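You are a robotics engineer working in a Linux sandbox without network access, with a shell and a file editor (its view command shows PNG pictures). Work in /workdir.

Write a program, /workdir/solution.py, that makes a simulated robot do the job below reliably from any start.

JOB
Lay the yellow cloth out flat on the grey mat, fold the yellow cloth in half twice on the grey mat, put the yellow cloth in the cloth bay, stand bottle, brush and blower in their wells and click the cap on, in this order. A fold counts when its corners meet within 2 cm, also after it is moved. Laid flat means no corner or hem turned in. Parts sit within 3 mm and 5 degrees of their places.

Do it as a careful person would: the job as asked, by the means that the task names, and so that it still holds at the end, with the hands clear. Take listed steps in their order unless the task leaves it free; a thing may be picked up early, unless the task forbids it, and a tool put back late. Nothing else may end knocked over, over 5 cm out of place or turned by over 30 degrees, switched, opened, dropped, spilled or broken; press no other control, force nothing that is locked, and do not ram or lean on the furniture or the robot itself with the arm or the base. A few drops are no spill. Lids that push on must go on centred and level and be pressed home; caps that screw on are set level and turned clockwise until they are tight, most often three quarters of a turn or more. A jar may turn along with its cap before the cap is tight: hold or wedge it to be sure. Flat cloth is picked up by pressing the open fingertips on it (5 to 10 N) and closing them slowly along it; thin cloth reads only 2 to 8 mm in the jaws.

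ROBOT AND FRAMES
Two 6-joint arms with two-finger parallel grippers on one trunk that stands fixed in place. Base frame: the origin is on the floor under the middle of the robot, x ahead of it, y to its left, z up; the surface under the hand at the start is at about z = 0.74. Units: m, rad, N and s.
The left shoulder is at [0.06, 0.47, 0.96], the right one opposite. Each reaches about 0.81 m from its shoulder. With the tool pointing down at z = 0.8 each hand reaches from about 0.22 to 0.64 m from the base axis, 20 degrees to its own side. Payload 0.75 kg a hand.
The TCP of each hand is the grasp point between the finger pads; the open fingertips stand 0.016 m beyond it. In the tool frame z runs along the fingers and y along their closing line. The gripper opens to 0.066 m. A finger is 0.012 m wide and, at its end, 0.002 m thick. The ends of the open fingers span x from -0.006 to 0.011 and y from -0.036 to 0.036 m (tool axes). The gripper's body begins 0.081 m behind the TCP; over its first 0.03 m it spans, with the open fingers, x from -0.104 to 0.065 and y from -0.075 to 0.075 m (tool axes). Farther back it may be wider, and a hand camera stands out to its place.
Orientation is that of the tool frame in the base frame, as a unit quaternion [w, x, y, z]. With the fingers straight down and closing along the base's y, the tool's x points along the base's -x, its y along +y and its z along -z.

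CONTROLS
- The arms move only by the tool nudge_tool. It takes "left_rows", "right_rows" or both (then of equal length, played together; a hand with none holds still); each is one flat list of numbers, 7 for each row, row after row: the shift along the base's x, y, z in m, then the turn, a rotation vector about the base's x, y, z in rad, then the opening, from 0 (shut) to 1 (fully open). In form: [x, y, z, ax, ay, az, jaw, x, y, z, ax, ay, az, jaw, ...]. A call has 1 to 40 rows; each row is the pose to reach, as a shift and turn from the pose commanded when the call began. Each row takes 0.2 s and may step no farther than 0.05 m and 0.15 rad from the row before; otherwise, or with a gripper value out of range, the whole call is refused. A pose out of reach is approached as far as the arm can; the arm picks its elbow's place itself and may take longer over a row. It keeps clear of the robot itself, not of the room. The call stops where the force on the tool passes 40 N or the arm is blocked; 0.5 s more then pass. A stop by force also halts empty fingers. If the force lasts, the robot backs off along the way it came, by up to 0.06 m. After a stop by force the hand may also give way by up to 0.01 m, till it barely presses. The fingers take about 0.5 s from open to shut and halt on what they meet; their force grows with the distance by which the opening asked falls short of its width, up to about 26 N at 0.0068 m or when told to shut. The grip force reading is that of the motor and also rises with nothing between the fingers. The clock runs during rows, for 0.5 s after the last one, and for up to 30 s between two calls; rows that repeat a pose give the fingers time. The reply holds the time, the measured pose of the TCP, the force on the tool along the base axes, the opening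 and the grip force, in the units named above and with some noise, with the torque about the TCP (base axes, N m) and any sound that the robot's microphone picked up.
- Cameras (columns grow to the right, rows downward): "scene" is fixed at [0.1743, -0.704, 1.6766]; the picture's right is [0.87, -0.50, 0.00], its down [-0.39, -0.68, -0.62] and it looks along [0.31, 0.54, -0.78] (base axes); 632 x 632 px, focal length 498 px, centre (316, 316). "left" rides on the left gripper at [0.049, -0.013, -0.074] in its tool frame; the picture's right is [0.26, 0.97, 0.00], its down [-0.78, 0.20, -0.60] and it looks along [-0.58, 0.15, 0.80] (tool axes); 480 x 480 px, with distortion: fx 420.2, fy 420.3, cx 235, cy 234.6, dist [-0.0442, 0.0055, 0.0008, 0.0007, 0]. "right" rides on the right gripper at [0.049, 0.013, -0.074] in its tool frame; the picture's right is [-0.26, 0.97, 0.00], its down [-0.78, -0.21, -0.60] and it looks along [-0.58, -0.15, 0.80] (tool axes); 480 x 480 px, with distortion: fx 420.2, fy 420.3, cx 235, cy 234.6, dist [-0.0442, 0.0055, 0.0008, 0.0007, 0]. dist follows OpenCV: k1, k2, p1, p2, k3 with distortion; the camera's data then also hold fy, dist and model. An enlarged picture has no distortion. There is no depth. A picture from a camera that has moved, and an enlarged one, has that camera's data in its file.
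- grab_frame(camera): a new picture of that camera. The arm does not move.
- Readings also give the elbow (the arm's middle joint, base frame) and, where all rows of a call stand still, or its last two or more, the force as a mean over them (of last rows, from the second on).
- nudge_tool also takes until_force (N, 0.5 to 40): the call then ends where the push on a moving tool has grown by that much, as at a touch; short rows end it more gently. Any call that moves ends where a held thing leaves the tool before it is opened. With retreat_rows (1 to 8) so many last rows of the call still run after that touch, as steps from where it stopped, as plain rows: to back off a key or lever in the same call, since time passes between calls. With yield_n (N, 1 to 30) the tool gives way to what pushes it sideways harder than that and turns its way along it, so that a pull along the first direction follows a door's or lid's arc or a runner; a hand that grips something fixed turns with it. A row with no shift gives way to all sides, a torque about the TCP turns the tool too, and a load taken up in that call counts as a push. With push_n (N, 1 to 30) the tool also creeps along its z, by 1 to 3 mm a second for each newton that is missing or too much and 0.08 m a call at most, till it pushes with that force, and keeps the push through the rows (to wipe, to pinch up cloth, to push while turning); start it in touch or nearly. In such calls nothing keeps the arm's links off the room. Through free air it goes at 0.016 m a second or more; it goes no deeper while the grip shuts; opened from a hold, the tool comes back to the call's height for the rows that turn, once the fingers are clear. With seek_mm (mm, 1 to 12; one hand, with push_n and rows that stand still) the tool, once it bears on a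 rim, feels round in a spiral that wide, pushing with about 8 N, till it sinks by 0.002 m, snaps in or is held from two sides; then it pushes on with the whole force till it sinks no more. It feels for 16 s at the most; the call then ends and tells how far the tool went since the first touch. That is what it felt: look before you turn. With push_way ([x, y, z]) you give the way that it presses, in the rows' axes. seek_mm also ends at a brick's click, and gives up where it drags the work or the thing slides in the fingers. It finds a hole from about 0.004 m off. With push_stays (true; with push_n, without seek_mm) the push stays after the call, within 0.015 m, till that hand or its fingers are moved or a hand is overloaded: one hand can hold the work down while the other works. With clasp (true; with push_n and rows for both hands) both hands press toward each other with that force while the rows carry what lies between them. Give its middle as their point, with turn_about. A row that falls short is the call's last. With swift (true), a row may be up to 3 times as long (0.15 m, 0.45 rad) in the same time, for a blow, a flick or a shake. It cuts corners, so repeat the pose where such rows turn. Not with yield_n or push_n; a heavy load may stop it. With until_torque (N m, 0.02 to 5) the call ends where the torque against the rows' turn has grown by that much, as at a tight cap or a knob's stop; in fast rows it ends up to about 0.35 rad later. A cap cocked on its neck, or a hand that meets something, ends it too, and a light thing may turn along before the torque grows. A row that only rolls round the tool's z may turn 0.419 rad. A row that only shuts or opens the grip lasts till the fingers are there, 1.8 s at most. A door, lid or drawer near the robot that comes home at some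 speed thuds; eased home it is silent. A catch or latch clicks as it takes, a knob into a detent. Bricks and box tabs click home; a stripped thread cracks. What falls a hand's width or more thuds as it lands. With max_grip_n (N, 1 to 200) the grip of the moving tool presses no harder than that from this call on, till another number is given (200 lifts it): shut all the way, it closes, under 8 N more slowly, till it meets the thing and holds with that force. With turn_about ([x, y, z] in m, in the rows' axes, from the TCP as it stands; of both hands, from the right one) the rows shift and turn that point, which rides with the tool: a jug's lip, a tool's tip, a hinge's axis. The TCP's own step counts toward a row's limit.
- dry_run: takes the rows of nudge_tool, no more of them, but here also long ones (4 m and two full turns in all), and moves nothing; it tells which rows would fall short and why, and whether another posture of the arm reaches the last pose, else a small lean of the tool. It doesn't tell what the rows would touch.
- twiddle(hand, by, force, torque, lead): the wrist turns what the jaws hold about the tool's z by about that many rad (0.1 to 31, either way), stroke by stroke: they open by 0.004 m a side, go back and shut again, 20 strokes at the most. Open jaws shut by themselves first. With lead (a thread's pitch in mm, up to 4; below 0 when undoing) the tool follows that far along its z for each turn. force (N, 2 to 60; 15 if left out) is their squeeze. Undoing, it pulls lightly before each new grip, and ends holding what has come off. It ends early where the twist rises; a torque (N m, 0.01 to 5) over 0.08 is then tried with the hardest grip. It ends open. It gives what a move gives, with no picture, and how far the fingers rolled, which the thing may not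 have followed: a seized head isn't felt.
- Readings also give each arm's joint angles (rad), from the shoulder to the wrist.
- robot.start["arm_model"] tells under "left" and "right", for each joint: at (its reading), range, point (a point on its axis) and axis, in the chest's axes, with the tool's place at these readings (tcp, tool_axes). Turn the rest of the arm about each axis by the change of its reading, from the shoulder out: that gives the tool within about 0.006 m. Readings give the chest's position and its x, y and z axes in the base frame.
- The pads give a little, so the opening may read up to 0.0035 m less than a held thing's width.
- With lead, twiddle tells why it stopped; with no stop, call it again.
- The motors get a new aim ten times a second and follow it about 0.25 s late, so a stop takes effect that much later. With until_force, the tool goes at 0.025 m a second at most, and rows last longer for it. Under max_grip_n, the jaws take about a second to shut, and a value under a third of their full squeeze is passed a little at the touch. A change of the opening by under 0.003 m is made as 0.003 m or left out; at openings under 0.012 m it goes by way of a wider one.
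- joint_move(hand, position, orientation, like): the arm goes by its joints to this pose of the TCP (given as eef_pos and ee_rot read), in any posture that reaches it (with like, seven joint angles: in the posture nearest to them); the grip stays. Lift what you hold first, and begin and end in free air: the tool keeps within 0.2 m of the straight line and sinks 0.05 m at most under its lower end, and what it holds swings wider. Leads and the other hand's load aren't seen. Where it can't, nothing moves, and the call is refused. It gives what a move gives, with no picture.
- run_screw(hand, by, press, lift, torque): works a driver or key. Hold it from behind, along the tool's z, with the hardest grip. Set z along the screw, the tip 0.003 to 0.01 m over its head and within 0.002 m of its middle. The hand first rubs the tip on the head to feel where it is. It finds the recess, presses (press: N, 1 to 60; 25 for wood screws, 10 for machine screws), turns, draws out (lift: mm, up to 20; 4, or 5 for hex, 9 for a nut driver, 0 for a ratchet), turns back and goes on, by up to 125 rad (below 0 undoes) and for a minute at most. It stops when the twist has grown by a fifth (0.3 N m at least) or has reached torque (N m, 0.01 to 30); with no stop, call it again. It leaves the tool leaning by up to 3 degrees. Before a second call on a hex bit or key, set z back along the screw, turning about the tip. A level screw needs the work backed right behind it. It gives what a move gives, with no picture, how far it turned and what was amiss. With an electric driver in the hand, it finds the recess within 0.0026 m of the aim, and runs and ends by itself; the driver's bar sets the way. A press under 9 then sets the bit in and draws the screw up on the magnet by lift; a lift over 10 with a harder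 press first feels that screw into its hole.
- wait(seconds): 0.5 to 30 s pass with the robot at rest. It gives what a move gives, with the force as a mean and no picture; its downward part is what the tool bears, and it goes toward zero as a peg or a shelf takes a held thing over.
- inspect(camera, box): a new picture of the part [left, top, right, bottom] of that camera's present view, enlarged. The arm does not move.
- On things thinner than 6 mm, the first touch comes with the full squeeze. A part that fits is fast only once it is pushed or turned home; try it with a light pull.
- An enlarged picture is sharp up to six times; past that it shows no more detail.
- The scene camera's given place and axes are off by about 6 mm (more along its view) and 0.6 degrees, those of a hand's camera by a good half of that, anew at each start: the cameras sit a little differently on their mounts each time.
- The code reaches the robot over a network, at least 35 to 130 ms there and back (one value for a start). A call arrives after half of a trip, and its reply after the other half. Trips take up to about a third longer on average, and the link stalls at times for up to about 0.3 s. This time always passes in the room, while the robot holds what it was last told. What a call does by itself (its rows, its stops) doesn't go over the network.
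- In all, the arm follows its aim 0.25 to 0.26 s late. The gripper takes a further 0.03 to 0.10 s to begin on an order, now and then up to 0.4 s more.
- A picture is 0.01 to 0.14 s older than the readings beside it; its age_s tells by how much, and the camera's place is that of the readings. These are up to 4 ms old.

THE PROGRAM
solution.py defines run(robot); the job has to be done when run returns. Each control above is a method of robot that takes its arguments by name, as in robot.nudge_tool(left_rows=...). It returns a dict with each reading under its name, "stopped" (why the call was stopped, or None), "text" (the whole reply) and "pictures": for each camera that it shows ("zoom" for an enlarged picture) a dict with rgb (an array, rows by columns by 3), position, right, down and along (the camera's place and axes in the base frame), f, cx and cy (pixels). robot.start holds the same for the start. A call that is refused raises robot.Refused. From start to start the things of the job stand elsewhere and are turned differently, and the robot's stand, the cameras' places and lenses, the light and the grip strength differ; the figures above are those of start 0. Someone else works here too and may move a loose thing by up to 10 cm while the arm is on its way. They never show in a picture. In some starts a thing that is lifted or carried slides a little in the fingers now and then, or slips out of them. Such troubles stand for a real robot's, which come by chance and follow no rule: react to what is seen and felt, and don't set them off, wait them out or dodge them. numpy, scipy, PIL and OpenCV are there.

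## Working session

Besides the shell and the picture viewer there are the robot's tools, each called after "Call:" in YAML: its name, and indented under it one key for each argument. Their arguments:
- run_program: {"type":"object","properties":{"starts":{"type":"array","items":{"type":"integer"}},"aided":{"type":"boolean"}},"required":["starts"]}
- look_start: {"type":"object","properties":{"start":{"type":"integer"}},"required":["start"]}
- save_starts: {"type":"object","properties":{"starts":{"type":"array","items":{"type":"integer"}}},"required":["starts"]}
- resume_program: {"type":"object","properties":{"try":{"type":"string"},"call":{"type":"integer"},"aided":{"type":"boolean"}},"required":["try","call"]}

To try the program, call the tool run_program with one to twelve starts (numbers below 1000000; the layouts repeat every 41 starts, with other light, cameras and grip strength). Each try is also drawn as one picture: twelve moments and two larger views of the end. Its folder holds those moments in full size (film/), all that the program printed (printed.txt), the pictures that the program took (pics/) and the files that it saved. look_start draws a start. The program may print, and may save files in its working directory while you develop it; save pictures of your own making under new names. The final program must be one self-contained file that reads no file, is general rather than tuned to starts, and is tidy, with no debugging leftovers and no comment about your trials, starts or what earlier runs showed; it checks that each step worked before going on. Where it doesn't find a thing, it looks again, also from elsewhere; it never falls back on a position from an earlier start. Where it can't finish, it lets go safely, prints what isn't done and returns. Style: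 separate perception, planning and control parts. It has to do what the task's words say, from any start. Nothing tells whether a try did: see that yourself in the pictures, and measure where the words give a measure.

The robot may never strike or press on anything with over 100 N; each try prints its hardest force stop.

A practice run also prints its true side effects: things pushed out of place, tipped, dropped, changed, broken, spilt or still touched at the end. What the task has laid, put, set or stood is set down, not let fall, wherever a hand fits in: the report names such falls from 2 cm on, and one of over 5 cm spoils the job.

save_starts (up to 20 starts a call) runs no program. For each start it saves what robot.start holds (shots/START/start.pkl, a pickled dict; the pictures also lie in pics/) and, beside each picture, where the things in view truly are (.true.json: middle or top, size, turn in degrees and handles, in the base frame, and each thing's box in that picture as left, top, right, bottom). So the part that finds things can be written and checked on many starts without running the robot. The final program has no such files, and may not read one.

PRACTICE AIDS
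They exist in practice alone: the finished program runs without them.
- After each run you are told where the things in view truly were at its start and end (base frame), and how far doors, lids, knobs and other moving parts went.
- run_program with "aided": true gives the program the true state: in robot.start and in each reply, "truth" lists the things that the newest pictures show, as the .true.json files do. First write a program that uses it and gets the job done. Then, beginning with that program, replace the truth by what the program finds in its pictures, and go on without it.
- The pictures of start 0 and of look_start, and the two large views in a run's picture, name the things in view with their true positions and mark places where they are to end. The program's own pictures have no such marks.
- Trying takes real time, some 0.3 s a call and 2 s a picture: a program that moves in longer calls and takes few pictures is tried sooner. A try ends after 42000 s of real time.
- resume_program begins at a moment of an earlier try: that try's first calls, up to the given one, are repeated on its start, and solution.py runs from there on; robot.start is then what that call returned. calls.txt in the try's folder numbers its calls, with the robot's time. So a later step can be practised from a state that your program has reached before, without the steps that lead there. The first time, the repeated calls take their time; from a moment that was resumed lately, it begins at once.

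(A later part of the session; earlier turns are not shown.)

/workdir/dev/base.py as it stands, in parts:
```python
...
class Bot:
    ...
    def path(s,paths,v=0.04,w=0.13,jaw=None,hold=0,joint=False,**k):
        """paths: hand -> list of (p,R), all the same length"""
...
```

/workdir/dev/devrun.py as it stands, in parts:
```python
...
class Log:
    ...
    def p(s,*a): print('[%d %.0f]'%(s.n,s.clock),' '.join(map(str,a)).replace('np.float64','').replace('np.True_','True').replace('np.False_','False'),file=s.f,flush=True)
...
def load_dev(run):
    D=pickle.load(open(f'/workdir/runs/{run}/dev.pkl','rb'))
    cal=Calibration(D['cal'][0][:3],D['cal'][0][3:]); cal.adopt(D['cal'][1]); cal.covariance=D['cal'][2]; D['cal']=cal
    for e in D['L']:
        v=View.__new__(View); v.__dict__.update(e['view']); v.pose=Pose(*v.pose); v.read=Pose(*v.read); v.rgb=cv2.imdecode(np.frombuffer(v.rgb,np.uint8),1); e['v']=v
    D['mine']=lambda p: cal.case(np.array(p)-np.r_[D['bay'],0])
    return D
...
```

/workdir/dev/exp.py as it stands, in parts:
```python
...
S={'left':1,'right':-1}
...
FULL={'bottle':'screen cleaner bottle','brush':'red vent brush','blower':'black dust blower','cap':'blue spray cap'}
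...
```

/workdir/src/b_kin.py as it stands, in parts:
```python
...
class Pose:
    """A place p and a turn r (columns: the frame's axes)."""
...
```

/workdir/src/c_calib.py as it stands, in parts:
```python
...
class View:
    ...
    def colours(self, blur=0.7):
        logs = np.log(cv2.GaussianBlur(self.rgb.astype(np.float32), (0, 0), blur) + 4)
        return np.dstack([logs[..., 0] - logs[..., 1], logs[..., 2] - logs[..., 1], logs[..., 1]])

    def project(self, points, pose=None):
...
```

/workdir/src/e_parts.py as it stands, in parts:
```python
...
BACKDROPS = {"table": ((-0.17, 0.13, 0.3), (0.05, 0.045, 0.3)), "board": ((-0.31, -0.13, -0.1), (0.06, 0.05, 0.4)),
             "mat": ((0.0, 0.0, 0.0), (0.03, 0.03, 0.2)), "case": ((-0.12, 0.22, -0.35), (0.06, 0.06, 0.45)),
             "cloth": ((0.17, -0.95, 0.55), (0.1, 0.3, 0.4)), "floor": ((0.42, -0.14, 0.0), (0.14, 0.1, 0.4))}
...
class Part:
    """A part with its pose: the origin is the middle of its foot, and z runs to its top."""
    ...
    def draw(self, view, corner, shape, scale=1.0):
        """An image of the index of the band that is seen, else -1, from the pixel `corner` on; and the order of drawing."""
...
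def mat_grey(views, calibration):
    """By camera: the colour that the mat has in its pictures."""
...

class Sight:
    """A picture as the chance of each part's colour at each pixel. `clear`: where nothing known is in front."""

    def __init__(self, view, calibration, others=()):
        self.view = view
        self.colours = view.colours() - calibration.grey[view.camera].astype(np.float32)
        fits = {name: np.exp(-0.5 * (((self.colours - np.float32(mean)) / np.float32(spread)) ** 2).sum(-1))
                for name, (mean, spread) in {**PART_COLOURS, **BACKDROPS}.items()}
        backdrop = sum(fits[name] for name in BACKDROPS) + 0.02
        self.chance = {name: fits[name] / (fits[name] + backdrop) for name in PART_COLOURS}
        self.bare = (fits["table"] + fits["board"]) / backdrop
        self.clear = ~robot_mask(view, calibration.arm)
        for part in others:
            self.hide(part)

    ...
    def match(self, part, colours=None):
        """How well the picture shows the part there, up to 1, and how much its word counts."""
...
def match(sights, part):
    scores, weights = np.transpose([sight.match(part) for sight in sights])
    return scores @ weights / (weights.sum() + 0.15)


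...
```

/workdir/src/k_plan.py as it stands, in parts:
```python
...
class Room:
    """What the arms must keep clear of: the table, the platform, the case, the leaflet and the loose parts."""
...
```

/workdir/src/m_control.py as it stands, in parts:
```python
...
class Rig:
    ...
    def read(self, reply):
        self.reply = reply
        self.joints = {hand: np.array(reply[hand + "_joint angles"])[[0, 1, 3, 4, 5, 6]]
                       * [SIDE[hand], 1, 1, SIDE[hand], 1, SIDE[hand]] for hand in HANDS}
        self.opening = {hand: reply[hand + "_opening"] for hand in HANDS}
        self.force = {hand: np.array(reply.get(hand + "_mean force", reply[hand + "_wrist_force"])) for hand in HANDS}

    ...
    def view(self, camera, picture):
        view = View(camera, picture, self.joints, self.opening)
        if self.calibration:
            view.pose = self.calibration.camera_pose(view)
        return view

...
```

```bash
cd /workdir; cat src/l_plan_cloth.py; sed -n 1,200p src/b_kin.py | grep -nE "^(def|class) |^    def |^[A-Z_]+ = " | cut -c1-170; grep -n -A22 "^def servo_lead" src/b_kin.py
```

```text
# ======================================================================================================
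# Planning: holding and laying the cloth
# ======================================================================================================
LEANS = np.array([LEVEL] + [size * heading(k * np.pi / 6) for size in np.arange(0.08, 1.15, 0.08) for k in range(12)])


class Hold:
    """Where the fingertips are, the bearing that the hand faces, and the level vector that its fingers lean to."""

    def __init__(self, tip, facing, lean=LEVEL):
        self.tip, self.facing, self.lean = np.asarray(tip, float), facing, lean
        turn = rot_exp(np.cross(lean, UP)) @ tool_turn(facing)
        self.pose = Pose(self.tip - turn @ TIP, turn)

    @staticmethod
    def of(hand, pose):
        level = at_height(pose.r[:, 2], 0)
        lean = unit(level) * np.arctan2(norm(level), -pose.r[2, 2])
        home = bearing(pose.p - SHOULDER[hand])
        facing = bearing(-rot_exp(np.cross(UP, lean)) @ pose.r[:, 0])
        return Hold(pose(TIP), home + wrap(facing - home), lean)

    def at(self, tip, lean=None):
        return Hold(tip, self.facing, self.lean if lean is None else lean)

    def towards(self, other, t):
        return Hold(*(a + t * (b - a) for a, b in zip((self.tip, self.facing, self.lean), (other.tip, other.facing, other.lean))))


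def plan_pinch(room, hand, point, facing, slop=0.0, turn=0.0, joints=None, both_ways=True):
    """A hold with both fingertips level at the point, and its cost; None if there is none.

    The hand faces `facing` or its opposite within `slop`, and must be able to turn by `turn` afterwards."""
    home, options = bearing(point - SHOULDER[hand]), []
    for flip in (0, np.pi) if both_ways else (0,):
        for off in 0.15 * np.arange(-int(slop / 0.15), int(slop / 0.15) + 1):
            roll = wrap(facing + flip + off - home)
            twist = 0.12 * (abs(roll) + abs(roll + turn)) + 2 * max(0, abs(roll) - 2.2, abs(roll + turn) - 2.2)
            options += [(2 * abs(off) + abs(tilt) + twist, home + roll, tilt) for tilt in np.arange(-0.6, 0.85, 0.1)]
    for cost, facing, tilt in sorted(options):
        hold = Hold(point, facing, tilt * heading(facing))
        if all(room.admits(hand, pose, 0.045, 0.008, joints) is not None for pose in (hold.pose, hover_over(hold))):
            return hold, cost
    return None


def hover_over(hold):
    return hold.pose.shifted(-0.05 * hold.pose.r[:, 2])


def plan_tip_pinch(room, hand, tip, across, turn=0.0, joints=None):
    """Pinch a tip from its two sides, or else along it with the outer finger just beyond it."""
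    if across:
        return plan_pinch(room, hand, tip.point - 0.018 * tip.out, bearing(tip.out), 0.95, turn, joints)
    return plan_pinch(room, hand, tip.point - 0.013 * tip.out, bearing(tip.out) + np.pi / 2, 0.5, turn, joints)


def plan_fold_pinches(room, points, turn, flips=(0, np.pi)):
    """Holds at two points that close across the line between them, leaned apart as far as the arms need."""
    inward = {hand: SIDE[hand] * unit(points["left"] - points["right"]) for hand in HANDS}
    options = {hand: [] for hand in HANDS}
    for hand, point in points.items():
        home = bearing(point - SHOULDER[hand])
        for roll in (wrap(bearing(inward[hand]) + flip - home) for flip in flips):
            twist = 0.12 * (abs(roll) + abs(roll + turn)) + 2 * max(0, abs(roll) - 2.4, abs(roll + turn) - 2.2)
            for lean in np.arange(-0.2, 0.95, 0.1):
                hold = Hold(point, home + roll, lean * inward[hand])
                ends = [room.admits(hand, pose, 0.04, 0.008) for pose in (hold.pose, hover_over(hold))]
                if all(q is not None for q in ends):
                    options[hand].append((twist + (2 if hand == "left" else 1) * (abs(lean) + lean ** 2), hold, ends[0]))
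    for left, right in sorted(product(*options.values()), key=lambda pair: pair[0][0] + pair[1][0]):
        if room.arms_apart({"left": left[2], "right": right[2]}) >= ARM_GAP + 0.015:
            return {"left": left[1], "right": right[1]}
    raise Failed("the cloth is out of reach")


def clear_hold(room, hand, hold, last=LEVEL, joints=None):
    """The hold, leaned no more than reach and clearance need; with the added lean and the joint readings."""
    for extra in LEANS[np.argsort(norm(LEANS) + 0.5 * norm(LEANS - last))]:
        leaned = hold.at(hold.tip, hold.lean + extra)
        q = room.admits(hand, leaned.pose, 0.022, 0.008, joints)
        if q is not None:
            return leaned, extra, q
    raise Failed(f"the {hand} hand cannot hold the cloth there")


def blend(first, last, t):
    """Holds on the way between two stages; two hands swing round their middle."""
    holds = {hand: first[hand].towards(hold, t) for hand, hold in last.items()}
    if len(holds) == 1:
        return holds
    a, b, now = (at_height(stage["left"].tip - stage["right"].tip, 0) for stage in (first, last, holds))
    line = heading(bearing(a) + t * wrap(bearing(b) - bearing(a))) * ((1 - t) * norm(a) + t * norm(b))
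    return {hand: hold.at(hold.tip - SIDE[hand] * (line - now) / 2) for hand, hold in holds.items()}


def plan_carry(room, joints, stages):
    """Poses that take the hands from their joint readings through stages of holds."""
    last = {hand: Hold.of(hand, room.calibration.arm[hand].tool(joints[hand])) for hand in stages[0]}
    poses, extras = {hand: [] for hand in last}, {hand: LEVEL for hand in last}
    for stage in stages:
        steps = 1 + int(max(max(norm(hold.tip - last[hand].tip) / 0.04, abs(hold.facing - last[hand].facing) / 0.25)
                            for hand, hold in stage.items()))
        for t in np.arange(1, steps + 1) / steps:
            holds = blend(last, stage, t)
            middle = np.mean([hold.tip for hold in holds.values()], 0)
            for apart in np.arange(0, 0.9, 0.12):
                found = {hand: clear_hold(room, hand, hold.at(hold.tip, hold.lean + apart * unit(at_height(middle - hold.tip, 0))),
                                          extras[hand], joints if len(holds) == 1 else None) for hand, hold in holds.items()}
                if len(holds) == 1 or room.arms_apart({hand: found[hand][2] for hand in HANDS}) >= ARM_GAP:
                    break
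            for hand, (hold, extras[hand], _) in found.items():
                poses[hand].append(hold.pose)
        last = stage
    return poses


def lay_stages(ends, way, length, travel, trail, fullness=1.6):
    """Stages that lay cloth, hanging `length` below the fingertips, along `way` and keep it taut meanwhile.

    Towards the end the fingers lean back at the cloth by `trail`."""
    angles = np.linspace(0, np.pi / 2, 9)
    curve = [(0.0, 1 + 0.03 / length)] + [(0.06 + 0.94 * np.sin(a) ** (2 / fullness), abs(np.cos(a)) ** (2 / fullness)) for a in angles]
    return [{hand: end.at(end.tip - travel * (1 - along) * way + high * length * UP, end.lean - trail * max(0, 1 - high) * way)
             for hand, end in ends.items()} for along, high in curve]


def edge_turn(tips):
    """The turn that brings the edge between the hands' tips across the robot."""
    return wrap(np.pi / 2 - bearing(tips["left"].point - tips["right"].point))


def freshness(tip, worn):
    """Corners that were just held are pleated, and better left to hang."""
    return 1.0 if all(norm(tip.point - point) > 0.05 for point in worn) else 0.55 if tip.square else 0.35


def edge_candidates(outline, worn):
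    """Pairs of tips, each with how likely they end one edge of the cloth and are good to hold."""
    pairs = []
    for a, b in permutations(outline.tips, 2):
        edge, span = outline.between(a, b), norm(b.point - a.point)
        if (0.23 if outline.area < 0.45 * CLOTH_SIDE ** 2 else 0.17) < span < 0.345 and len(edge) * outline.CELL < 1.5 * span:
            bulge = np.abs((edge - a.point) @ np.cross(unit(b.point - a.point), UP)).max()
            ends = np.prod([tip.score * (1 + 0.3 * tip.square) * freshness(tip, worn) for tip in (a, b)])
            pairs.append((ends * np.clip((span - 0.05) / 0.24, 0, 1) * np.exp(-(bulge / 0.055) ** 2), a, b))
    return [pair for pair in pairs if pair[0] > 0.07]


def apex_candidates(outline, ends):
    """With two opposite corners lying at `ends`: each of them with the point that lies farthest off their line."""
    offsets = (outline.points - ends[0]) @ np.cross(unit(ends[1] - ends[0]), UP)
    ends = [outline.tip_near(end) for end in ends]
    apexes = [outline.tip_near(outline.points[k]) for k in (offsets.argmin(), offsets.argmax())]
    return [(abs(offsets[apex.index]) * (0.5 + apex.score), apex, end) for apex in apexes for end in ends]


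def choose_pair(room, candidates):
    """The best of the pairs of tips that the hands can take, by hand; or None."""
    best = (0.0, None)
    for quality, a, b in sorted(candidates, key=lambda pair: -pair[0]):
        for tips in ({"left": a, "right": b}, {"left": b, "right": a}):
            turn = edge_turn(tips)
            if abs(turn) < 2.0 and quality > best[0]:
                plans = [plan_tip_pinch(room, hand, tip, not tip.square, turn) for hand, tip in tips.items()]
                if None not in plans and room.arms_apart({hand: room.calibration.arm[hand].joints(plan[0].pose)
                                                          for hand, plan in zip(tips, plans)}) > ARM_GAP:
                    value = quality * np.exp(-0.12 * (abs(turn) + plans[0][1] + plans[1][1]))
                    best = max(best, (value, tips), key=lambda option: option[0])
    return best[1]


def side_candidates(outline, square, worn):
    """The ends of each side of a cloth that lies about square, with how good they are to hold."""
    tips = [outline.tip_near(outline.points[norm(outline.points - corner).argmin()]) for corner in square.corners]
    worth = [np.exp(-norm(tip.point - corner) / 0.05) * freshness(tip, worn) for tip, corner in zip(tips, square.corners)]
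    return [(worth[k - 1] * worth[k], tips[k - 1], tips[k]) for k in range(4)]


def plan_stroke(room, hand, start, end, joints=None):
    """Holds for the shut fingertips at both ends of a stroke, which is shortened if it must be; or None."""
    way, home = unit(end - start), bearing(start - SHOULDER[hand])
    facing = home + wrap(bearing(way) + np.pi / 2 - home, np.pi)
    for late, early in sorted(product((0, 0.02, 0.05), (0, 0.008, 0.016, 0.03)), key=lambda cuts: cuts[0] + 4 * cuts[1]):
        if late + early < norm(end - start) - 0.01:
            for lean in LEANS[norm(LEANS) < 1.0]:
                first, last = Hold(start + late * way, facing, lean), Hold(end - early * way, facing, lean)
                if all(room.admits(hand, pose, 0.0, 0.005, joints) is not None
                       for hold in (last, first) for pose in (hold.pose, hover_over(hold))):
                    return first, last
    return None


def plan_pin(room, hand, middle):
    """A hold that presses both open fingertips on the cloth near its middle, with the wrist drawn back."""
    for back, tilt in product((0.04, 0.07, 0.1, 0.13), np.arange(0.7, 0.05, -0.05)):
        point = middle - back * SIDE[hand] * LEFTWARD
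        facing = bearing(point - SHOULDER[hand])
        hold = Hold(point, facing, tilt * heading(facing))
        if all(room.admits(hand, pose, JAW_SPAN, 0.008) is not None for pose in (hold.pose, hover_over(hold))):
            return hold
    raise Failed("the cloth's middle is out of reach")


def smoothing_strokes(outline, square, place, draw):
    """Strokes that end just beyond a place on the square's rim.

    The first begins on the hem and draws a pleat out; the second begins farther in and turns a flap or a curl out."""
    goal, lack = square.rim[place], square.lack[place]
    out = unit(goal - square.pose.p)
    hem = outline.points[norm(outline.points - goal).argmin()]
    strokes = [(hem - 0.014 * out, goal + 0.012 * out)] if draw else []
    return strokes + [(goal - np.clip(0.025 + (0 if draw else 2 * lack), 0.06, norm(goal - square.pose.p) - 0.07) * out, goal + 0.012 * out)]


def plan_edge_pinch(room, hand, edge, inward, opening):
    """A hold with one fingertip on the table before a thick edge, and the other on top of the cloth."""
    home = bearing(edge - SHOULDER[hand])
    facing = home + wrap(bearing(inward) + np.pi / 2 - home, np.pi)
    for tilt in np.arange(0, 0.7, 0.1):
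        hold = Hold(edge + (opening / 2 - 0.008) * inward + 0.003 * UP, facing, (0.02 + 0.006 / opening) * inward + tilt * heading(facing))
        if all(room.admits(hand, pose, opening, 0.005) is not None for pose in (hold.pose.shifted(0.03 * inward), hover_over(hold), hold.pose)):
            return hold
    raise Failed("the cloth's edge is out of reach")


def cloth_place(room):
    """Where the flat cloth's middle is to lie: on the mat, short of the leaflet, and where both hands reach."""
    mat = room.calibration.mat
    place = np.array([-0.01, np.clip(mat.inv()(np.array([mat.p[0], -0.08, 0]))[1], -0.024, 0.024), TABLE])
    far_corners = mat(place + [[CLOTH_SIDE / 2, side * CLOTH_SIDE / 2, 0] for side in (1, -1)])
    place[0] -= np.clip(room.leaflet.inv()(far_corners)[:, 0].max() + 0.035, 0, 0.022)
    return mat(place)
4:SHOULDER = {"left": np.array([0.06, 0.47, 0.96]), "right": np.array([0.06, -0.47, 0.96])}
5:SIDE = {"left": -1.0, "right": 1.0}
6:UPPER_ARM = np.array([0.0595, 0.0, 0.3])
7:FOREARM = 0.3
8:WRIST_TO_TCP = 0.1997
9:JOINT_LOW = np.array([-2.9, -1.7, 0.33, -2.9, -1.75, -2.93])
10:JOINT_HIGH = np.array([2.9, 1.17, 2.95, 2.9, 2.13, 2.93])
13:def unit(v):
18:def norm(v):
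22:def at_height(xy, z):
27:def bearing(v):
31:def heading(angle):
35:def wrap(angle, period=2 * np.pi):
39:def box_distance(points, box, top):
46:def rot_y(a):
51:def rot_z(a):
56:def rot_exp(v):
60:def rot_log(r):
64:class Pose:
67:    def __init__(self, p, r):
70:    def __matmul__(self, other):
73:    def __call__(self, points):
76:    def inv(self):
79:    def shifted(self, by):
82:    def towards(self, other, t):
85:    def gap(self, other):
91:def camera_mount(hand):
98:CAMERA_MOUNT = {hand: camera_mount(hand) for hand in HANDS}
101:def tool_turn(facing, tilt=0.0, roll=0.0):
106:def arm_frames(hand, q):
121:def forward(hand, q):
125:def inverse(hand, pose, like=None):
141:def within_limits(q):
145:def servo_lead(hand, q):
160:class ArmModel:
164:    def __init__(self, hand, errors):
171:    def tool(self, q):
174:    def true_tool(self, q, read):
177:    def joints(self, pose, like=None):
145:def servo_lead(hand, q):
146-    """How far each joint's aim must lead it: the sag under gravity, and the friction's half width."""
147-    axes, points, tool = arm_frames(hand, q)
148-    shoulder, elbow, wrist = points[0], points[2], points[3]
149-    masses = [(0.79, shoulder + 0.68 * (elbow - shoulder), 1), (0.73, elbow + 0.62 * (wrist - elbow), 2),
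150-              (0.82, wrist + 0.096 * tool.r[:, 2], 4)]
151-    load = np.zeros(6)
152-    for mass, centre, last in masses:
153-        levers = (centre - points)[:last + 1]
154-        load[:last + 1] += 9.81 * mass * (axes[:last + 1, 1] * levers[:, 0] - axes[:last + 1, 0] * levers[:, 1])
155-    sag = -1e-3 * np.array([0, 3.1, 1.5, 10.0, 5.0, 0]) * load
156-    friction = 1e-3 * (np.array([2.5, 7.0, 7.0, 4.5, 5.0, 4.5]) + np.array([0, 1.6, 0, 0, 0, 0]) * np.abs(load))
157-    return sag, friction
158-
159-
160-class ArmModel:
161-    """One arm with the errors of its readings: base shift and turn, joint zeros, camera shift and turn."""
162-    PRIOR = np.array([0.005] * 3 + [0.008] * 3 + [0.04, 0.015, 0.015, 0.08, 0.03, 0.05] + [0.0035] * 3 + [0.004] * 3)
163-
164-    def __init__(self, hand, errors):
165-        self.hand = hand
166-        turn = rot_exp(errors[3:6])
167-        self.base = Pose(SHOULDER[hand] + errors[:3] - turn @ SHOULDER[hand], turn)
```

```bash
cd /workdir; cat src/d_cloth.py; cat dev/jobs.py | cut -c1-330
```

```text
# ======================================================================================================
# Perception: the leaflet and the cloth
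# ======================================================================================================
def ground_grid(corner, shape, cell, z):
    return at_height(np.asarray(corner) + cell * np.stack(np.indices(shape), -1), z)


def top_view(view, ground, arms):
    """The colours that a picture has at these points, and where it shows them unhidden by the robot."""
    pixels = view.project(ground)
    clear = view.shows(ground, 2) & (sample(robot_mask(view, arms).astype(np.float32), pixels) < 0.01)
    return sample(view.colours(), pixels), clear


def find_leaflet(views, calibration):
    """The frame at the middle of the leaflet's foot, with x into the leaflet; None if it is not seen."""
    cell, corner, shape = 0.005, np.array([-0.05, -0.6]), (120, 240)
    ground = calibration.mat(ground_grid(corner, shape, cell, TABLE))
    white, seen = np.zeros(shape, np.float32), np.zeros(shape, np.float32)
    for view in views:
        colours, clear = top_view(view, ground, calibration.arm)
        table = table_colour(colours[clear])
        if table is not None:
            red, blue, light = (colours - table).transpose(2, 0, 1)
            white += clear & (red > 0.1) & (blue < -0.1) & (blue > -0.6) & (light > 0.05)
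            seen += clear
    white /= np.maximum(seen, 1)
    local = ground_grid(-cell * np.array([20, 52]), (41, 105), cell, 0.0)
    best = (0.25, None)
    for yaw in np.radians(np.arange(-24, 25, 1.0)):
        x, y = (local @ rot_z(yaw))[..., :2].transpose(2, 0, 1)
        pattern = np.where((x > -0.02) & (x < 0.015) & (np.abs(y) < LEAFLET_HALF + 0.03), -1.0, 0.0)
        pattern[(x > 0) & (x < 0.015) & (np.abs(y) < LEAFLET_HALF)] = 1
        scores = cv2.matchTemplate(white, pattern.astype(np.float32), cv2.TM_CCORR) / (pattern > 0).sum()
        if scores.max() > best[0]:
            index = np.array(np.unravel_index(scores.argmax(), scores.shape))
            best = (scores.max(), calibration.mat @ Pose(at_height(corner + cell * (index + [20, 52]), 0.0), rot_z(yaw)))
    return best[1]


class Tip:
    """A point where the cloth's outline turns sharply; `angles` are taken over 12, 30 and 70 mm of the outline."""

    def __init__(self, index, point, out, angles):
        self.index, self.point, self.out, self.angles = index, point, out, angles
        near, middle, far = np.degrees(angles)
        self.square = near < 125 and abs(middle - 90) < 22 and far > 65
        sharp = np.clip((150 - near) / 45, 0.1, 1)
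        self.score = sharp * np.clip((135 - middle) / 35, 0.05, 1) * np.clip((150 - far) / 50, 0.2, 1)


class Outline:
    """The cloth's outline on a level plane: what is yellow in every picture that shows it."""
    CELL, CORNER, SHAPE = 0.002, np.array([0.17, -0.75]), (360, 720)

    def __init__(self, views, calibration, z=TABLE + 0.002):
        ground = ground_grid(self.CORNER, self.SHAPE, self.CELL, z)
        on_table = calibration.mat.inv()(ground)[..., 0] > -MAT_HALF - 0.018
        seen, cloth, vivid = np.zeros(self.SHAPE, bool), on_table, np.zeros(self.SHAPE, bool)
        for view in views:
            colours, clear = top_view(view, ground, calibration.arm)
            red, blue = colours[..., 0], colours[..., 1]
            yellow = (blue < -0.36) & (red > -0.08) & (red < 0.45)
            seen, cloth, vivid = seen | clear, cloth & (yellow | ~clear), vivid | (clear & yellow & (blue < -0.7))
        labels, count = ndimage.label(ndimage.binary_closing(cloth & seen))
        sizes = ndimage.sum(vivid, labels, np.arange(1, count + 1))
        self.found = count > 0 and sizes.max() > 25
        if not self.found:
            return
        self.mask = ndimage.binary_fill_holes(labels == sizes.argmax() + 1)
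        self.area = self.mask.sum() * self.CELL ** 2
        self.centre = ground[self.mask].mean(0)
        contours = cv2.findContours(self.mask.astype(np.uint8), cv2.RETR_EXTERNAL, cv2.CHAIN_APPROX_NONE)[0]
        cells = max(contours, key=len)[:, 0, ::-1]
        rim = ndimage.gaussian_filter1d(cells.astype(float), 0.8, axis=0, mode="wrap")
        lengths = np.r_[0, np.cumsum(norm(np.diff(np.vstack([rim, rim[:1]]), axis=0)))]
        rim = resample(np.vstack([rim, rim[:1]]), np.interp(np.arange(0, lengths[-1], 1.0), lengths, np.arange(len(lengths))))
        self.known = ~ndimage.binary_dilation(~seen, iterations=3)[tuple(np.round(rim).astype(int).T)]
        self.points = at_height(self.CORNER + self.CELL * rim, TABLE)
        self.angles = [self.inner_angles(reach) for reach in (0.012, 0.03, 0.07)]
        self.tips = self.find_tips()

    def inner_angles(self, reach):
        steps = int(round(reach / self.CELL))
        back, on = (unit(np.roll(self.points, s, 0) - self.points) for s in (steps, -steps))
        return np.arctan2(np.cross(on, back)[:, 2], (on * back).sum(1)) % (2 * np.pi), back, on

    def tip_at(self, index):
        _, back, on = self.angles[1]
        return Tip(index, self.points[index], -unit(back[index] + on[index]), [angles[0][index] for angles in self.angles])

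    def find_tips(self):
        near, middle, _ = (angles[0] for angles in self.angles)
        turn = near + 0.5 * middle
        clear = ndimage.minimum_filter1d(self.known, 7, mode="wrap")
        peaks = (turn == ndimage.minimum_filter1d(turn, 17, mode="wrap")) & (near < 2.55) & (middle < 2.6) & clear
        return [self.tip_at(index) for index in np.flatnonzero(peaks)]

    def tip_near(self, point):
        """The best tip near a point, or else the nearest place on the outline."""
        near = [tip for tip in self.tips if norm(tip.point - at_height(point, TABLE)) < 0.04]
        return max(near, key=lambda tip: tip.score) if near else self.tip_at(norm(self.points - point).argmin())

    def gaps(self):
        """The middle of each stretch of the outline that no picture showed, the longest first."""
        labels, count = ndimage.label(~self.known)
        stretches = sorted((self.points[labels == k + 1] for k in range(count)), key=len, reverse=True)
        return [stretch.mean(0) for stretch in stretches if len(stretch) > 4]

    def between(self, a, b):
        """The outline from tip a to tip b, counter-clockwise."""
        return np.roll(self.points, -a.index, 0)[:(b.index - a.index) % len(self.points) + 1]


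class Sheet:
    """Four straight edges fitted to an outline. Corners: near right, far right, far left, near left."""

    def __init__(self, outline):
        points = outline.points[outline.known]
        box = at_height(cv2.boxPoints(cv2.minAreaRect(points[:, :2].astype(np.float32))), TABLE)
        corners = box[np.argsort([bearing(corner - box.mean(0)) for corner in box])]
        for _ in range(3):
            starts, ways = corners, unit(np.roll(corners, -1, 0) - corners)
            offsets = np.einsum("nkj,kj->nk", points[:, None] - starts, np.cross(ways, UP))
            owner, lines = np.abs(offsets).argmin(1), []
            for k in range(4):
                side = points[owner == k] if (owner == k).sum() > 5 else np.roll(corners, -k, 0)[:2]
                vx, vy, x, y = cv2.fitLine((side[:, :2] * 1000).astype(np.float32), cv2.DIST_HUBER, 1.5, 0.01, 0.001)[:, 0]
                lines.append(np.cross([x / 1000, y / 1000, 1], [vx, vy, 0]))
            meetings = np.cross(np.roll(lines, 1, 0), lines)
            if np.abs(meetings[:, 2]).min() > 0.5:
                corners = at_height(meetings[:, :2] / meetings[:, 2:], TABLE)
        self.corners, self.centre = corners, corners.mean(0)
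        self.sides = norm(np.roll(corners, -1, 0) - corners)  # right, far, left, near
        self.across = unit(corners[2] + corners[3] - corners[0] - corners[1])
        self.ahead = np.cross(self.across, UP)
        self.ragged = np.abs(offsets).min(1).max()  # the outline's largest departure from the edges
        self.blunt = np.array([norm(points - corner).min() for corner in corners])  # what each corner lacks

    def size_error(self, deep, wide):
        return np.abs(self.sides - [deep, wide, deep, wide]).max()


class Square:
    """The square that the whole cloth would cover, laid along as much of the outline as it can be."""

    def __init__(self, outline, trusted=np.zeros(3)):
        """The edge that faces the direction `trusted` is preferred."""
        points, best = outline.points[outline.known] - outline.centre, (-np.inf,)
        middles = np.arange(-0.08, 0.08, 0.001)
        for yaw in np.radians(np.arange(-45, 45, 1.0)):
            axes, support, middle = rot_z(yaw).T[:2], 0.0, outline.centre
            for axis in axes:
                along = points @ axis - middles[:, None]
                beyond = np.abs(along) - CLOTH_SIDE / 2 + 0.002
                scores = (np.exp(-(beyond / 0.005) ** 2) * (1 + 0.3 * np.sign(along) * (axis @ trusted))
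                          - np.clip(beyond / 0.008 - 1, 0, 1)).sum(1)
                support, middle = support + scores.max(), middle + middles[scores.argmax()] * axis
            best = max(best, (support, yaw, middle), key=lambda option: option[0])
        self.support = best[0] * outline.CELL / (4 * CLOTH_SIDE)  # the share of its rim that the outline follows
        self.pose = Pose(at_height(best[2], TABLE), rot_z(best[1]))
        self.corners = self.pose(CLOTH_SIDE / 2 * np.array([[-1, -1, 0], [1, -1, 0], [1, 1, 0], [-1, 1, 0]]))
        self.rim = np.linspace(self.corners, np.roll(self.corners, -1, 0), 16, endpoint=False).transpose(1, 0, 2).reshape(-1, 3)
        self.lack = norm(self.rim[:, None] - outline.points).min(1)  # how far each place on the rim is from the cloth
def begin(src=None):
    global w
    dev_start(d,rig) if src is None else dev_resume(d,rig,src)
    robot.rig=rig; w=d.work=ClothWork(rig); watch_cloth(d)
    if src==2: rig.room.leaflet=Pose([.76,0,0],rot_z(np.radians(-5)))
    if src is not None: w.middle=at_height(d.cloth()[0].mean(0),TABLE)
    w.rounds=20; w.wipe_push=3.
    w.v1=dict(flips=(0,np.pi),jaw=(.55,.55),push=6,rows=4,wider=0,keep=0,travel=.175,trail=.45,inset=(.011,.011),lead=0.008)
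    w.v2=dict(rotate=0,flips=(0,np.pi),jaw=(1.,1.),push=8,rows=6,wider=0,keep=1,travel=.16,trail=.45,inset=(.02,.012),lead=0.003); w.v3=dict(jaw=.8,low=.05)
def rel():
    C=d.cloth()[0]; return r3(C-C.mean(0)*[1,1,0]-[0,0,TABLE])
def f1(o=None):
    o=o or w.outline(); d.stage='f1'; w.fold_first(Sheet(o)); o=w.outline(distance=.38); d.P('f1',sorted(misses(d.cloth()[0]))[:2],d.n); return o
def f2(o=None):
    o=o or w.outline(distance=.38); d.stage='f2'; w.fold_second(Sheet(o)); o=w.outline(distance=.3); d.P('f2',max(misses(d.cloth()[0])),rel(),d.n); return o
def st(o=None):
    o=o or w.outline(distance=.3); d.stage='st'; w.stow(Sheet(o)); o=w.outline(['right'],.3,BAY_FLOOR+.004); d.P('st',max(misses(d.cloth()[0])),rel(),r3(rig.calibration.case.inv()(d.cloth()[0]).mean(0))); return o
def level_hold(hand,point,facing,opening,lean=LEVEL):
    """fingertips level; jaws close across facing"""
    best=None
    for flip in (0,np.pi):
        home=bearing(point-SHOULDER[hand]); f=home+wrap(facing+flip-home)
        for t in sorted(np.arange(-.85,.9,.05),key=abs):
            h=Hold(point,f,t*heading(f)+lean)
            if all(rig.room.admits(hand,p,opening,.005) is not None for p in (h.pose,hover_over(h))):
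                c=abs(t)+.15*abs(f-home)
                if best is None or c<best[0]: best=(c,h)
                break
    return best
def any_hand(point,facing,opening):
    o=[(b[0],hand,b[1]) for hand in HANDS for b in [level_hold(hand,point,facing,opening)] if b]
    return min(o,key=lambda x:x[0])[1:]
def mirror(v,way): return v-2*(v@way)*way
def finger_side(hold,way): return np.sign(hold.pose.r[:,1]@way)
def jaw_slide(plans,rows,still=1,rise=0.):
    """plans: hand -> (way to the finger that stays, last jaw, added lean at the end)"""
    T={};J={}
    for hand,(way,last,lean) in plans.items():
        s=Hold.of(hand,rig.tool(hand)); side=finger_side(s,way); j0=max(rig.jaw[hand],rig.opening[hand]/JAW_SPAN)
        pivot=s.tip+side*j0*JAW_SPAN/2*s.pose.r[:,1]; T[hand]=[]; J[hand]=[]
        for t in np.minimum(1,np.arange(1,rows+still+1)/rows):
            h=s.at(s.tip,s.lean+t*lean); J[hand].append(j0+t*(last-j0))
            h=h.at(pivot+t*t*rise*UP-side*max(J[hand][-1]*JAW_SPAN,.003)/2*h.pose.r[:,1]); T[hand].append(rig.arm(hand).joints(h.pose,rig.joints[hand]))
        T[hand]=np.array(T[hand])
    return rig.play(T,J)
def drag2(points,goals,push=4.):
    S={h:plan_stroke(rig.room,h,at_height(points[h],TABLE),at_height(goals[h],TABLE)) for h in points}
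    w.approach({h:s[0] for h,s in S.items()},{h:0. for h in S}); w.stroke(S,push)
def strip_state():
    o=w.outline(distance=.38); sh=Sheet(o); K=d.cloth()[0]; far=np.argsort(-(K@sh.ahead))[:2]; near=np.argsort(K@sh.ahead)[:2]
    far=far[np.argsort(K[far,2])]; near=near[np.argsort(K[near,2])]
    def show(what):
        K=d.cloth()[0]; m=K[near].mean(0)*[1,1,0]+[0,0,TABLE]; R=np.array([sh.ahead,sh.across,UP]).T
        d.P(what,'far',r3((K[far]-m)@R),'near',r3((K[near]-m)@R),'at',r3(m[:2]),'max',max(misses(K)),[rig.opening[h] for h in HANDS])
    return sh,far,near,show
def both_look(): [rig.look(h) for h in HANDS]

def clamp(tip,az,lean,rel): return Hold(tip,az+rel,lean*heading(az))
def face(hand,edge,inward,way,by,z,opening,beta,lean=.8):
    """parameters of a clamp whose lower fingertip is `by` inside the edge"""
    a=np.cos(beta)*inward-np.sin(beta)*way; up=np.cos(lean)*a+np.sin(lean)*UP
    return at_height(edge+by*inward,TABLE+z)+up*(opening/2+.002),bearing(a),lean,np.sign(np.cross(inward,way)[2])*np.pi/2
def scoop(hand,edge,inward,way,opening=.03,depth=.012,sink=.003,beta=.15,lean=.8,come=True,before=.016,skim=.001):
    H=lambda by,z=0.: clamp(*face(hand,edge,inward,way,by,z,opening,beta,lean)); jaw=opening/JAW_SPAN
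    if come: rig.travel({hand:rig.arm(hand).joints(H(-.025,.035).pose)},hold=1,jaws={hand:jaw})
    rig.glide({hand:[H(-before,.012).pose]},.08); rig.glide({hand:[H(-before,-sink).pose]},.04)
    z=rig.tip(hand)[2]-H(0).tip[2]; d.P(' touched at',r3(z),r3(rig.force[hand]/1000))
    if z<-sink+.0015: rig.glide({hand:[H(-before,z-sink).pose]},.04); z=rig.tip(hand)[2]-H(0).tip[2]; d.P(' touched at',r3(z),r3(rig.force[hand]/1000))
    rig.glide({hand:[H(-before+.003,z+skim).pose]},.03); d.P(' skim',r3(H(-before+.003,z+skim).tip-rig.tip(hand)),r3(rig.force[hand]/1000)); rig.look(hand); d.zoom(edge,.06)
    rig.glide({hand:[H(depth/2,z+skim).pose]},.03); rig.look(hand); d.zoom(edge,.06)
    d.P(' half',hand,'short by',r3(H(depth/2,z+skim).tip-rig.tip(hand)),r3(rig.force[hand]/1000))
    rig.glide({hand:[H(depth,z+skim).pose]},.03); rig.look(hand); d.zoom(edge,.06)
    d.P(' scoop',hand,'short by',r3(H(depth,z+skim).tip-rig.tip(hand)),r3(rig.force[hand]/1000))
    jaw_slide({hand:(-inward,0.,LEVEL)},4,2,rise=.003); w.held[hand]=0.; rig.look(hand); d.zoom(edge,.06)
def flip_poses(A,B,n=16,more=.3,apex=.5,power=1.3):
    """A, B: clamp parameters"""
    P=[]
    for t in np.arange(1,n+1)/n:
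        a=np.pi*t; s=.5-.5*np.sign(np.cos(a))*abs(np.cos(a))**(2/power); z=abs(np.sin(a))**(2/power)
        r=.5+.5*np.sign(2*t-1)*abs(2*t-1)**1.3
        P.append(clamp(A[0]+s*(B[0]-A[0])+(apex*z*norm(B[0]-A[0])+.006*np.sin(a))*UP,A[1]+s*wrap(B[1]-A[1]),A[2]+t*(B[2]-A[2])+more*z,A[3]+r*(B[3]-A[3])).pose)
    return P
def plan_flip(room,hand,q,A,tip,inward,way,beta0,**kw):
    arm=room.calibration.arm[hand]
    for c,beta,lean,short in sorted((abs(b-beta0)+.5*abs(l-.85)+.8*s,b,l,s) for b in np.arange(-.1,.65,.1) for l in (.75,.85,.95) for s in np.arange(0,.75,.1)):
        B=(tip,bearing(np.cos(beta)*inward+np.sin(beta)*way),lean,A[3]+np.sign(A[3])*(np.pi-short)); end=clamp(*B).pose
        qe=arm.joints(end)
        if qe is None or abs(qe[5])>2.85 or arm.joints(end.shifted(.012*unit(at_height(end.p-SHOULDER[hand],0)))) is None: continue
        P=flip_poses(A,B,**kw); path=straight_path(arm,q,P)
        if path is not None and min(room.clearance(hand,x,.003) for x in path[::2])>0.: return P,B,(round(beta,2),lean,round(short,2)),path
    return None
def facefold(sh,C,T,show,width=.05,gather=.014,inset=.04,push=6.,beta=.15,opening=.03,depth=.012,high=.012,stop=None,**kw):
    """C: moving corners by hand, T(): targets"""
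    way=sh.ahead; inward={'left':-sh.across,'right':sh.across}
    tail={'left':width/2+.004,'right':.02}; E={h:at_height(C[h]+tail[h]*way,TABLE) for h in HANDS}
    helper=Hold(E['left']+inset*inward['left'],bearing(sh.across),.45*sh.across)
    hover=clamp(*face('left',E['left'],inward['left'],way,-.025,.035,opening,beta)).pose
    rig.travel({'left':rig.arm('left').joints(hover),'right':rig.arm('right').joints(hover_over(helper))},hold=1,jaws={'left':opening/JAW_SPAN,'right':width/JAW_SPAN})
    w.touch({'right':helper},{'right':width/JAW_SPAN},push); show('pressed')
    rig.grip({'right':(width-gather)/JAW_SPAN},3); show('arched'); rig.look('right')
    scoop('left',E['left'],inward['left'],way,opening,depth,beta=beta,come=False); show('scooped')
    rig.shift({'right':[.006*UP]},.03); rig.grip({'right':width/JAW_SPAN}); rig.withdraw(['right']); 
    rig.shift({'left':[.008*UP]},.03); show('lifted'); rig.look('left')
    if stop=='left': return
    scoop('right',E['right'],inward['right'],way,.024,depth+.003,beta=beta); show('both')
    turn_over(sh,T,show,tail,beta,depth,high,**kw)
def params(h):
    H=Hold.of(h,rig.tool(h)); return (H.tip,bearing(H.lean),norm(H.lean),wrap(H.facing-bearing(H.lean)))
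def turn_over(sh,T,show,tail,beta=.15,depth={'left':.012,'right':.02},high=.02,pull=LEVEL,wide=.02,cut=13,**kw):
    way=sh.ahead; inward={'left':-sh.across,'right':sh.across}
    rig.glide({h:[rig.tool(h).shifted(.008*UP),rig.tool(h).shifted(pull+.008*UP)] for h in HANDS},.05); show('pulled')
    def goal(h): return at_height(T()[h]-tail[h]*way+depth[h]*inward[h],TABLE+high)
    plans={h:plan_flip(rig.room,h,rig.joints[h],params(h),goal(h),inward[h],way,beta,**kw) for h in HANDS}
    d.P('ends',[p and [float(x) for x in p[2]] for p in plans.values()])
    rig.glide({h:p[0][:8] for h,p in plans.items()},.1); show('top'); d.zoom(rig.tip('left')-.06*UP-.06*LEFTWARD,.17)
    rig.glide({h:p[0][8:cut] for h,p in plans.items()},.1); show('late'); both_look(); d.zoom(rig.tip('left')-.06*LEFTWARD-.04*UP,.17)
    fix={h:goal(h)-p[1][0] for h,p in plans.items()}
    rig.glide({h:[x.shifted(fix[h]) for x in p[0][cut:]] for h,p in plans.items()},.06); rig.settle({h:p[0][-1].shifted(fix[h]) for h,p in plans.items()},.002,2); show('down'); both_look(); d.zoom(rig.tip('left')-.06*AHEAD-.06*LEFTWARD,.17)
    w.held={}; jaw_slide({h:(-inward[h],wide/JAW_SPAN,LEVEL) for h in HANDS},3,1); show('opened')
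    rig.shift({h:[-.035*heading(p[1][1])+.006*UP] for h,p in plans.items()},.04); show('out'); both_look(); rig.withdraw(HANDS,.04)
```

```bash
cd /workdir; cat > /tmp/t1.py <<'E'
import sys; sys.path.insert(0,'/workdir/dev')
from devrun import *
out=[]
for s in (1,5,12,14,18,22,24,26,29,31,34):
    D=load_dev(f'046_start{s}'); cal=D['cal']; cal.grey=mat_grey([e['v'] for e in D['L'][:14]],cal); room=Room(cal); row=[]
    for e in [e for e in D['L'] if e['stage']=='blower'][:2]:
        t=e['truth'][FULL['blower']]
        if t['tilt']>5: continue
        c=D['mine'](t['centre']); p=Part('blower',Pose(c-0.05*UP,np.eye(3))); S=Sight(e['v'],cal)
        row.append((round(match([S],p),2),round(S.match(p,{'black'})[0],2),round(S.match(p,{'orange'})[0],2)))
        if len(row)==1 and s in (12,5,14,22):
            px=e['v'].project(p.middle).astype(int); x,y=np.clip(px-100,0,280); out.append(np.vstack([e['v'].rgb[y:y+200,x:x+200],np.dstack([S.chance['orange'],S.chance['black'],S.chance['black']*0])[y:y+200,x:x+200]*255]).astype(np.uint8))
            b=p.draw(e['v'],np.zeros(2),(480,480))[0]; print(s,'black',np.median(S.colours[(b>=0)&(b<4)],0),np.percentile(S.colours[(b>=0)&(b<4)],[10,90],axis=0).T.round(2).tolist(),'orange',np.median(S.colours[b>=4],0))
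    print(s,[tuple(float(x) for x in r) for r in row])
cv2.imwrite('/tmp/a.png',np.hstack(out)[...,::-1])
E
python /tmp/t1.py
```

```text
1 []
5 black [ 0.018  -0.0335 -0.688 ] [[-0.06, 0.04], [-0.09, 0.01], [-0.85, -0.57]] orange [ 0.6426 -0.8564 -0.0364]
5 [(0.74, 0.82, 0.81), (0.75, 0.83, 0.82)]
12 black [ 0.0416 -0.0477  0.0193] [[-0.04, 0.12], [-0.12, -0.02], [-0.45, 0.14]] orange [ 0.0919 -0.2665  0.7423]
12 [(0.28, 0.42, 0.05), (0.27, 0.41, 0.05)]
14 black [-0.0258  0.0512 -0.5779] [[-0.09, 0.03], [-0.01, 0.09], [-0.79, -0.34]] orange [ 0.5744 -0.8798  0.1127]
14 [(0.69, 0.72, 0.83), (0.73, 0.78, 0.85)]
18 [(0.68, 0.71, 0.83), (0.72, 0.76, 0.85)]
22 black [-0.0071  0.0424 -0.7461] [[-0.07, 0.04], [-0.0, 0.09], [-0.9, -0.44]] orange [ 0.5819 -0.7885 -0.0533]
22 [(0.7, 0.77, 0.79), (0.71, 0.79, 0.77)]
24 [(0.75, 0.82, 0.82), (0.76, 0.84, 0.83)]
26 []
29 [(0.73, 0.83, 0.75), (0.74, 0.82, 0.79)]
31 [(0.74, 0.82, 0.78), (0.76, 0.84, 0.82)]
34 [(0.73, 0.8, 0.82), (0.76, 0.83, 0.85)]
```

View /tmp/a.png

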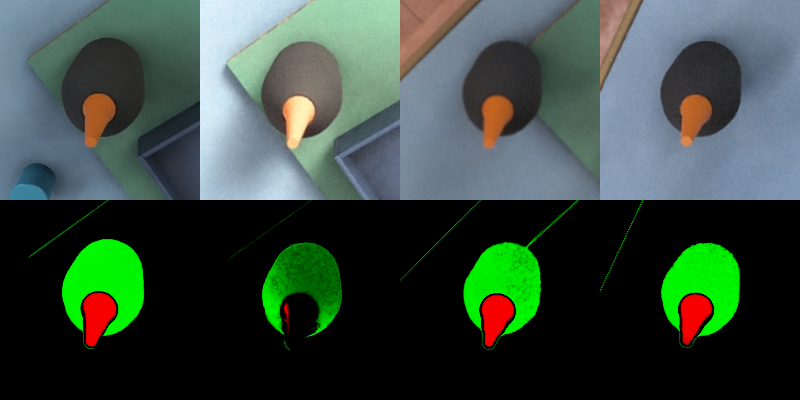

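```bash
cd /workdir; cat > /tmp/t2.py <<'E'
import sys; sys.path.insert(0,'/workdir/dev')
from devrun import *
R={n:[] for n in PROFILES}
for run in sorted(glob.glob('/workdir/runs/04[56]_start*')):
    D=load_dev(run.split('/')[-1]); cal=D['cal']; cal.grey=mat_grey([e['v'] for e in D['L'][:14]],cal)
    for n in PROFILES:
        E=[e for e in D['L'] if e['stage']==n and e['v'].opening['right']>.06 and FULL[n] in e['truth']]
        for e in E[:1]+E[-1:]:
            t=e['truth'][FULL[n]]
            if t['tilt']>5: continue
            c=D['mine'](t['centre']); p=Part(n,Pose(c-PROFILES[n][-1][0]/2*UP,np.eye(3))); R[n].append(match([Sight(e['v'],cal)],p))
for n in R: print(n,len(R[n]),np.round(np.sort(R[n])[:6],2),np.round(np.median(R[n]),2))
E
python /tmp/t2.py
python - <<'E'
import re
p='/workdir/src/e_parts.py'; s=open(p).read()
s=s.replace('''class Sight:
    """A picture as''','''def light_excess(colours):
    """How much lighter than usual the table and the board are around each pixel."""
    small, sums = colours[::8, ::8], 0.0
    for mean, spread in (BACKDROPS["table"], BACKDROPS["board"]):
        weight = np.exp(-0.5 * (((small - mean) / spread)[..., :2] ** 2).sum(-1))
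        sums = sums + cv2.GaussianBlur(np.dstack([weight * (small[..., 2] - mean[2]), weight]), (0, 0), 8)
    return cv2.resize(sums[..., 0] / (sums[..., 1] + 0.05), colours.shape[1::-1])


class Sight:
    """A picture as''')
s=s.replace('''        fits = {name: np.exp(''','''        self.colours[..., 2] -= np.maximum(light_excess(self.colours), 0)
        fits = {name: np.exp(''')
s=s.replace('''        self.bare = (fits''','''        self.chance["orange"][(view.rgb[..., 0] > 245) & (self.colours[..., 1] < -0.15)] = 0.8  # burnt out by the light
        self.bare = (fits''')
open(p,'w').write(s)
E
python /tmp/t2.py
```

```text
bottle 48 [0.61 0.62 0.62 0.62 0.63 0.63] 0.68
brush 44 [0.49 0.52 0.53 0.53 0.54 0.55] 0.58
blower 40 [0.28 0.38 0.48 0.5  0.54 0.66] 0.72
cap 18 [0.76 0.78 0.78 0.79 0.79 0.79] 0.8
bottle 48 [0.61 0.62 0.62 0.62 0.62 0.63] 0.68
brush 44 [0.52 0.53 0.55 0.56 0.56 0.56] 0.58
blower 40 [0.58 0.62 0.65 0.66 0.67 0.68] 0.71
cap 18 [0.76 0.78 0.78 0.79 0.79 0.79] 0.8
```

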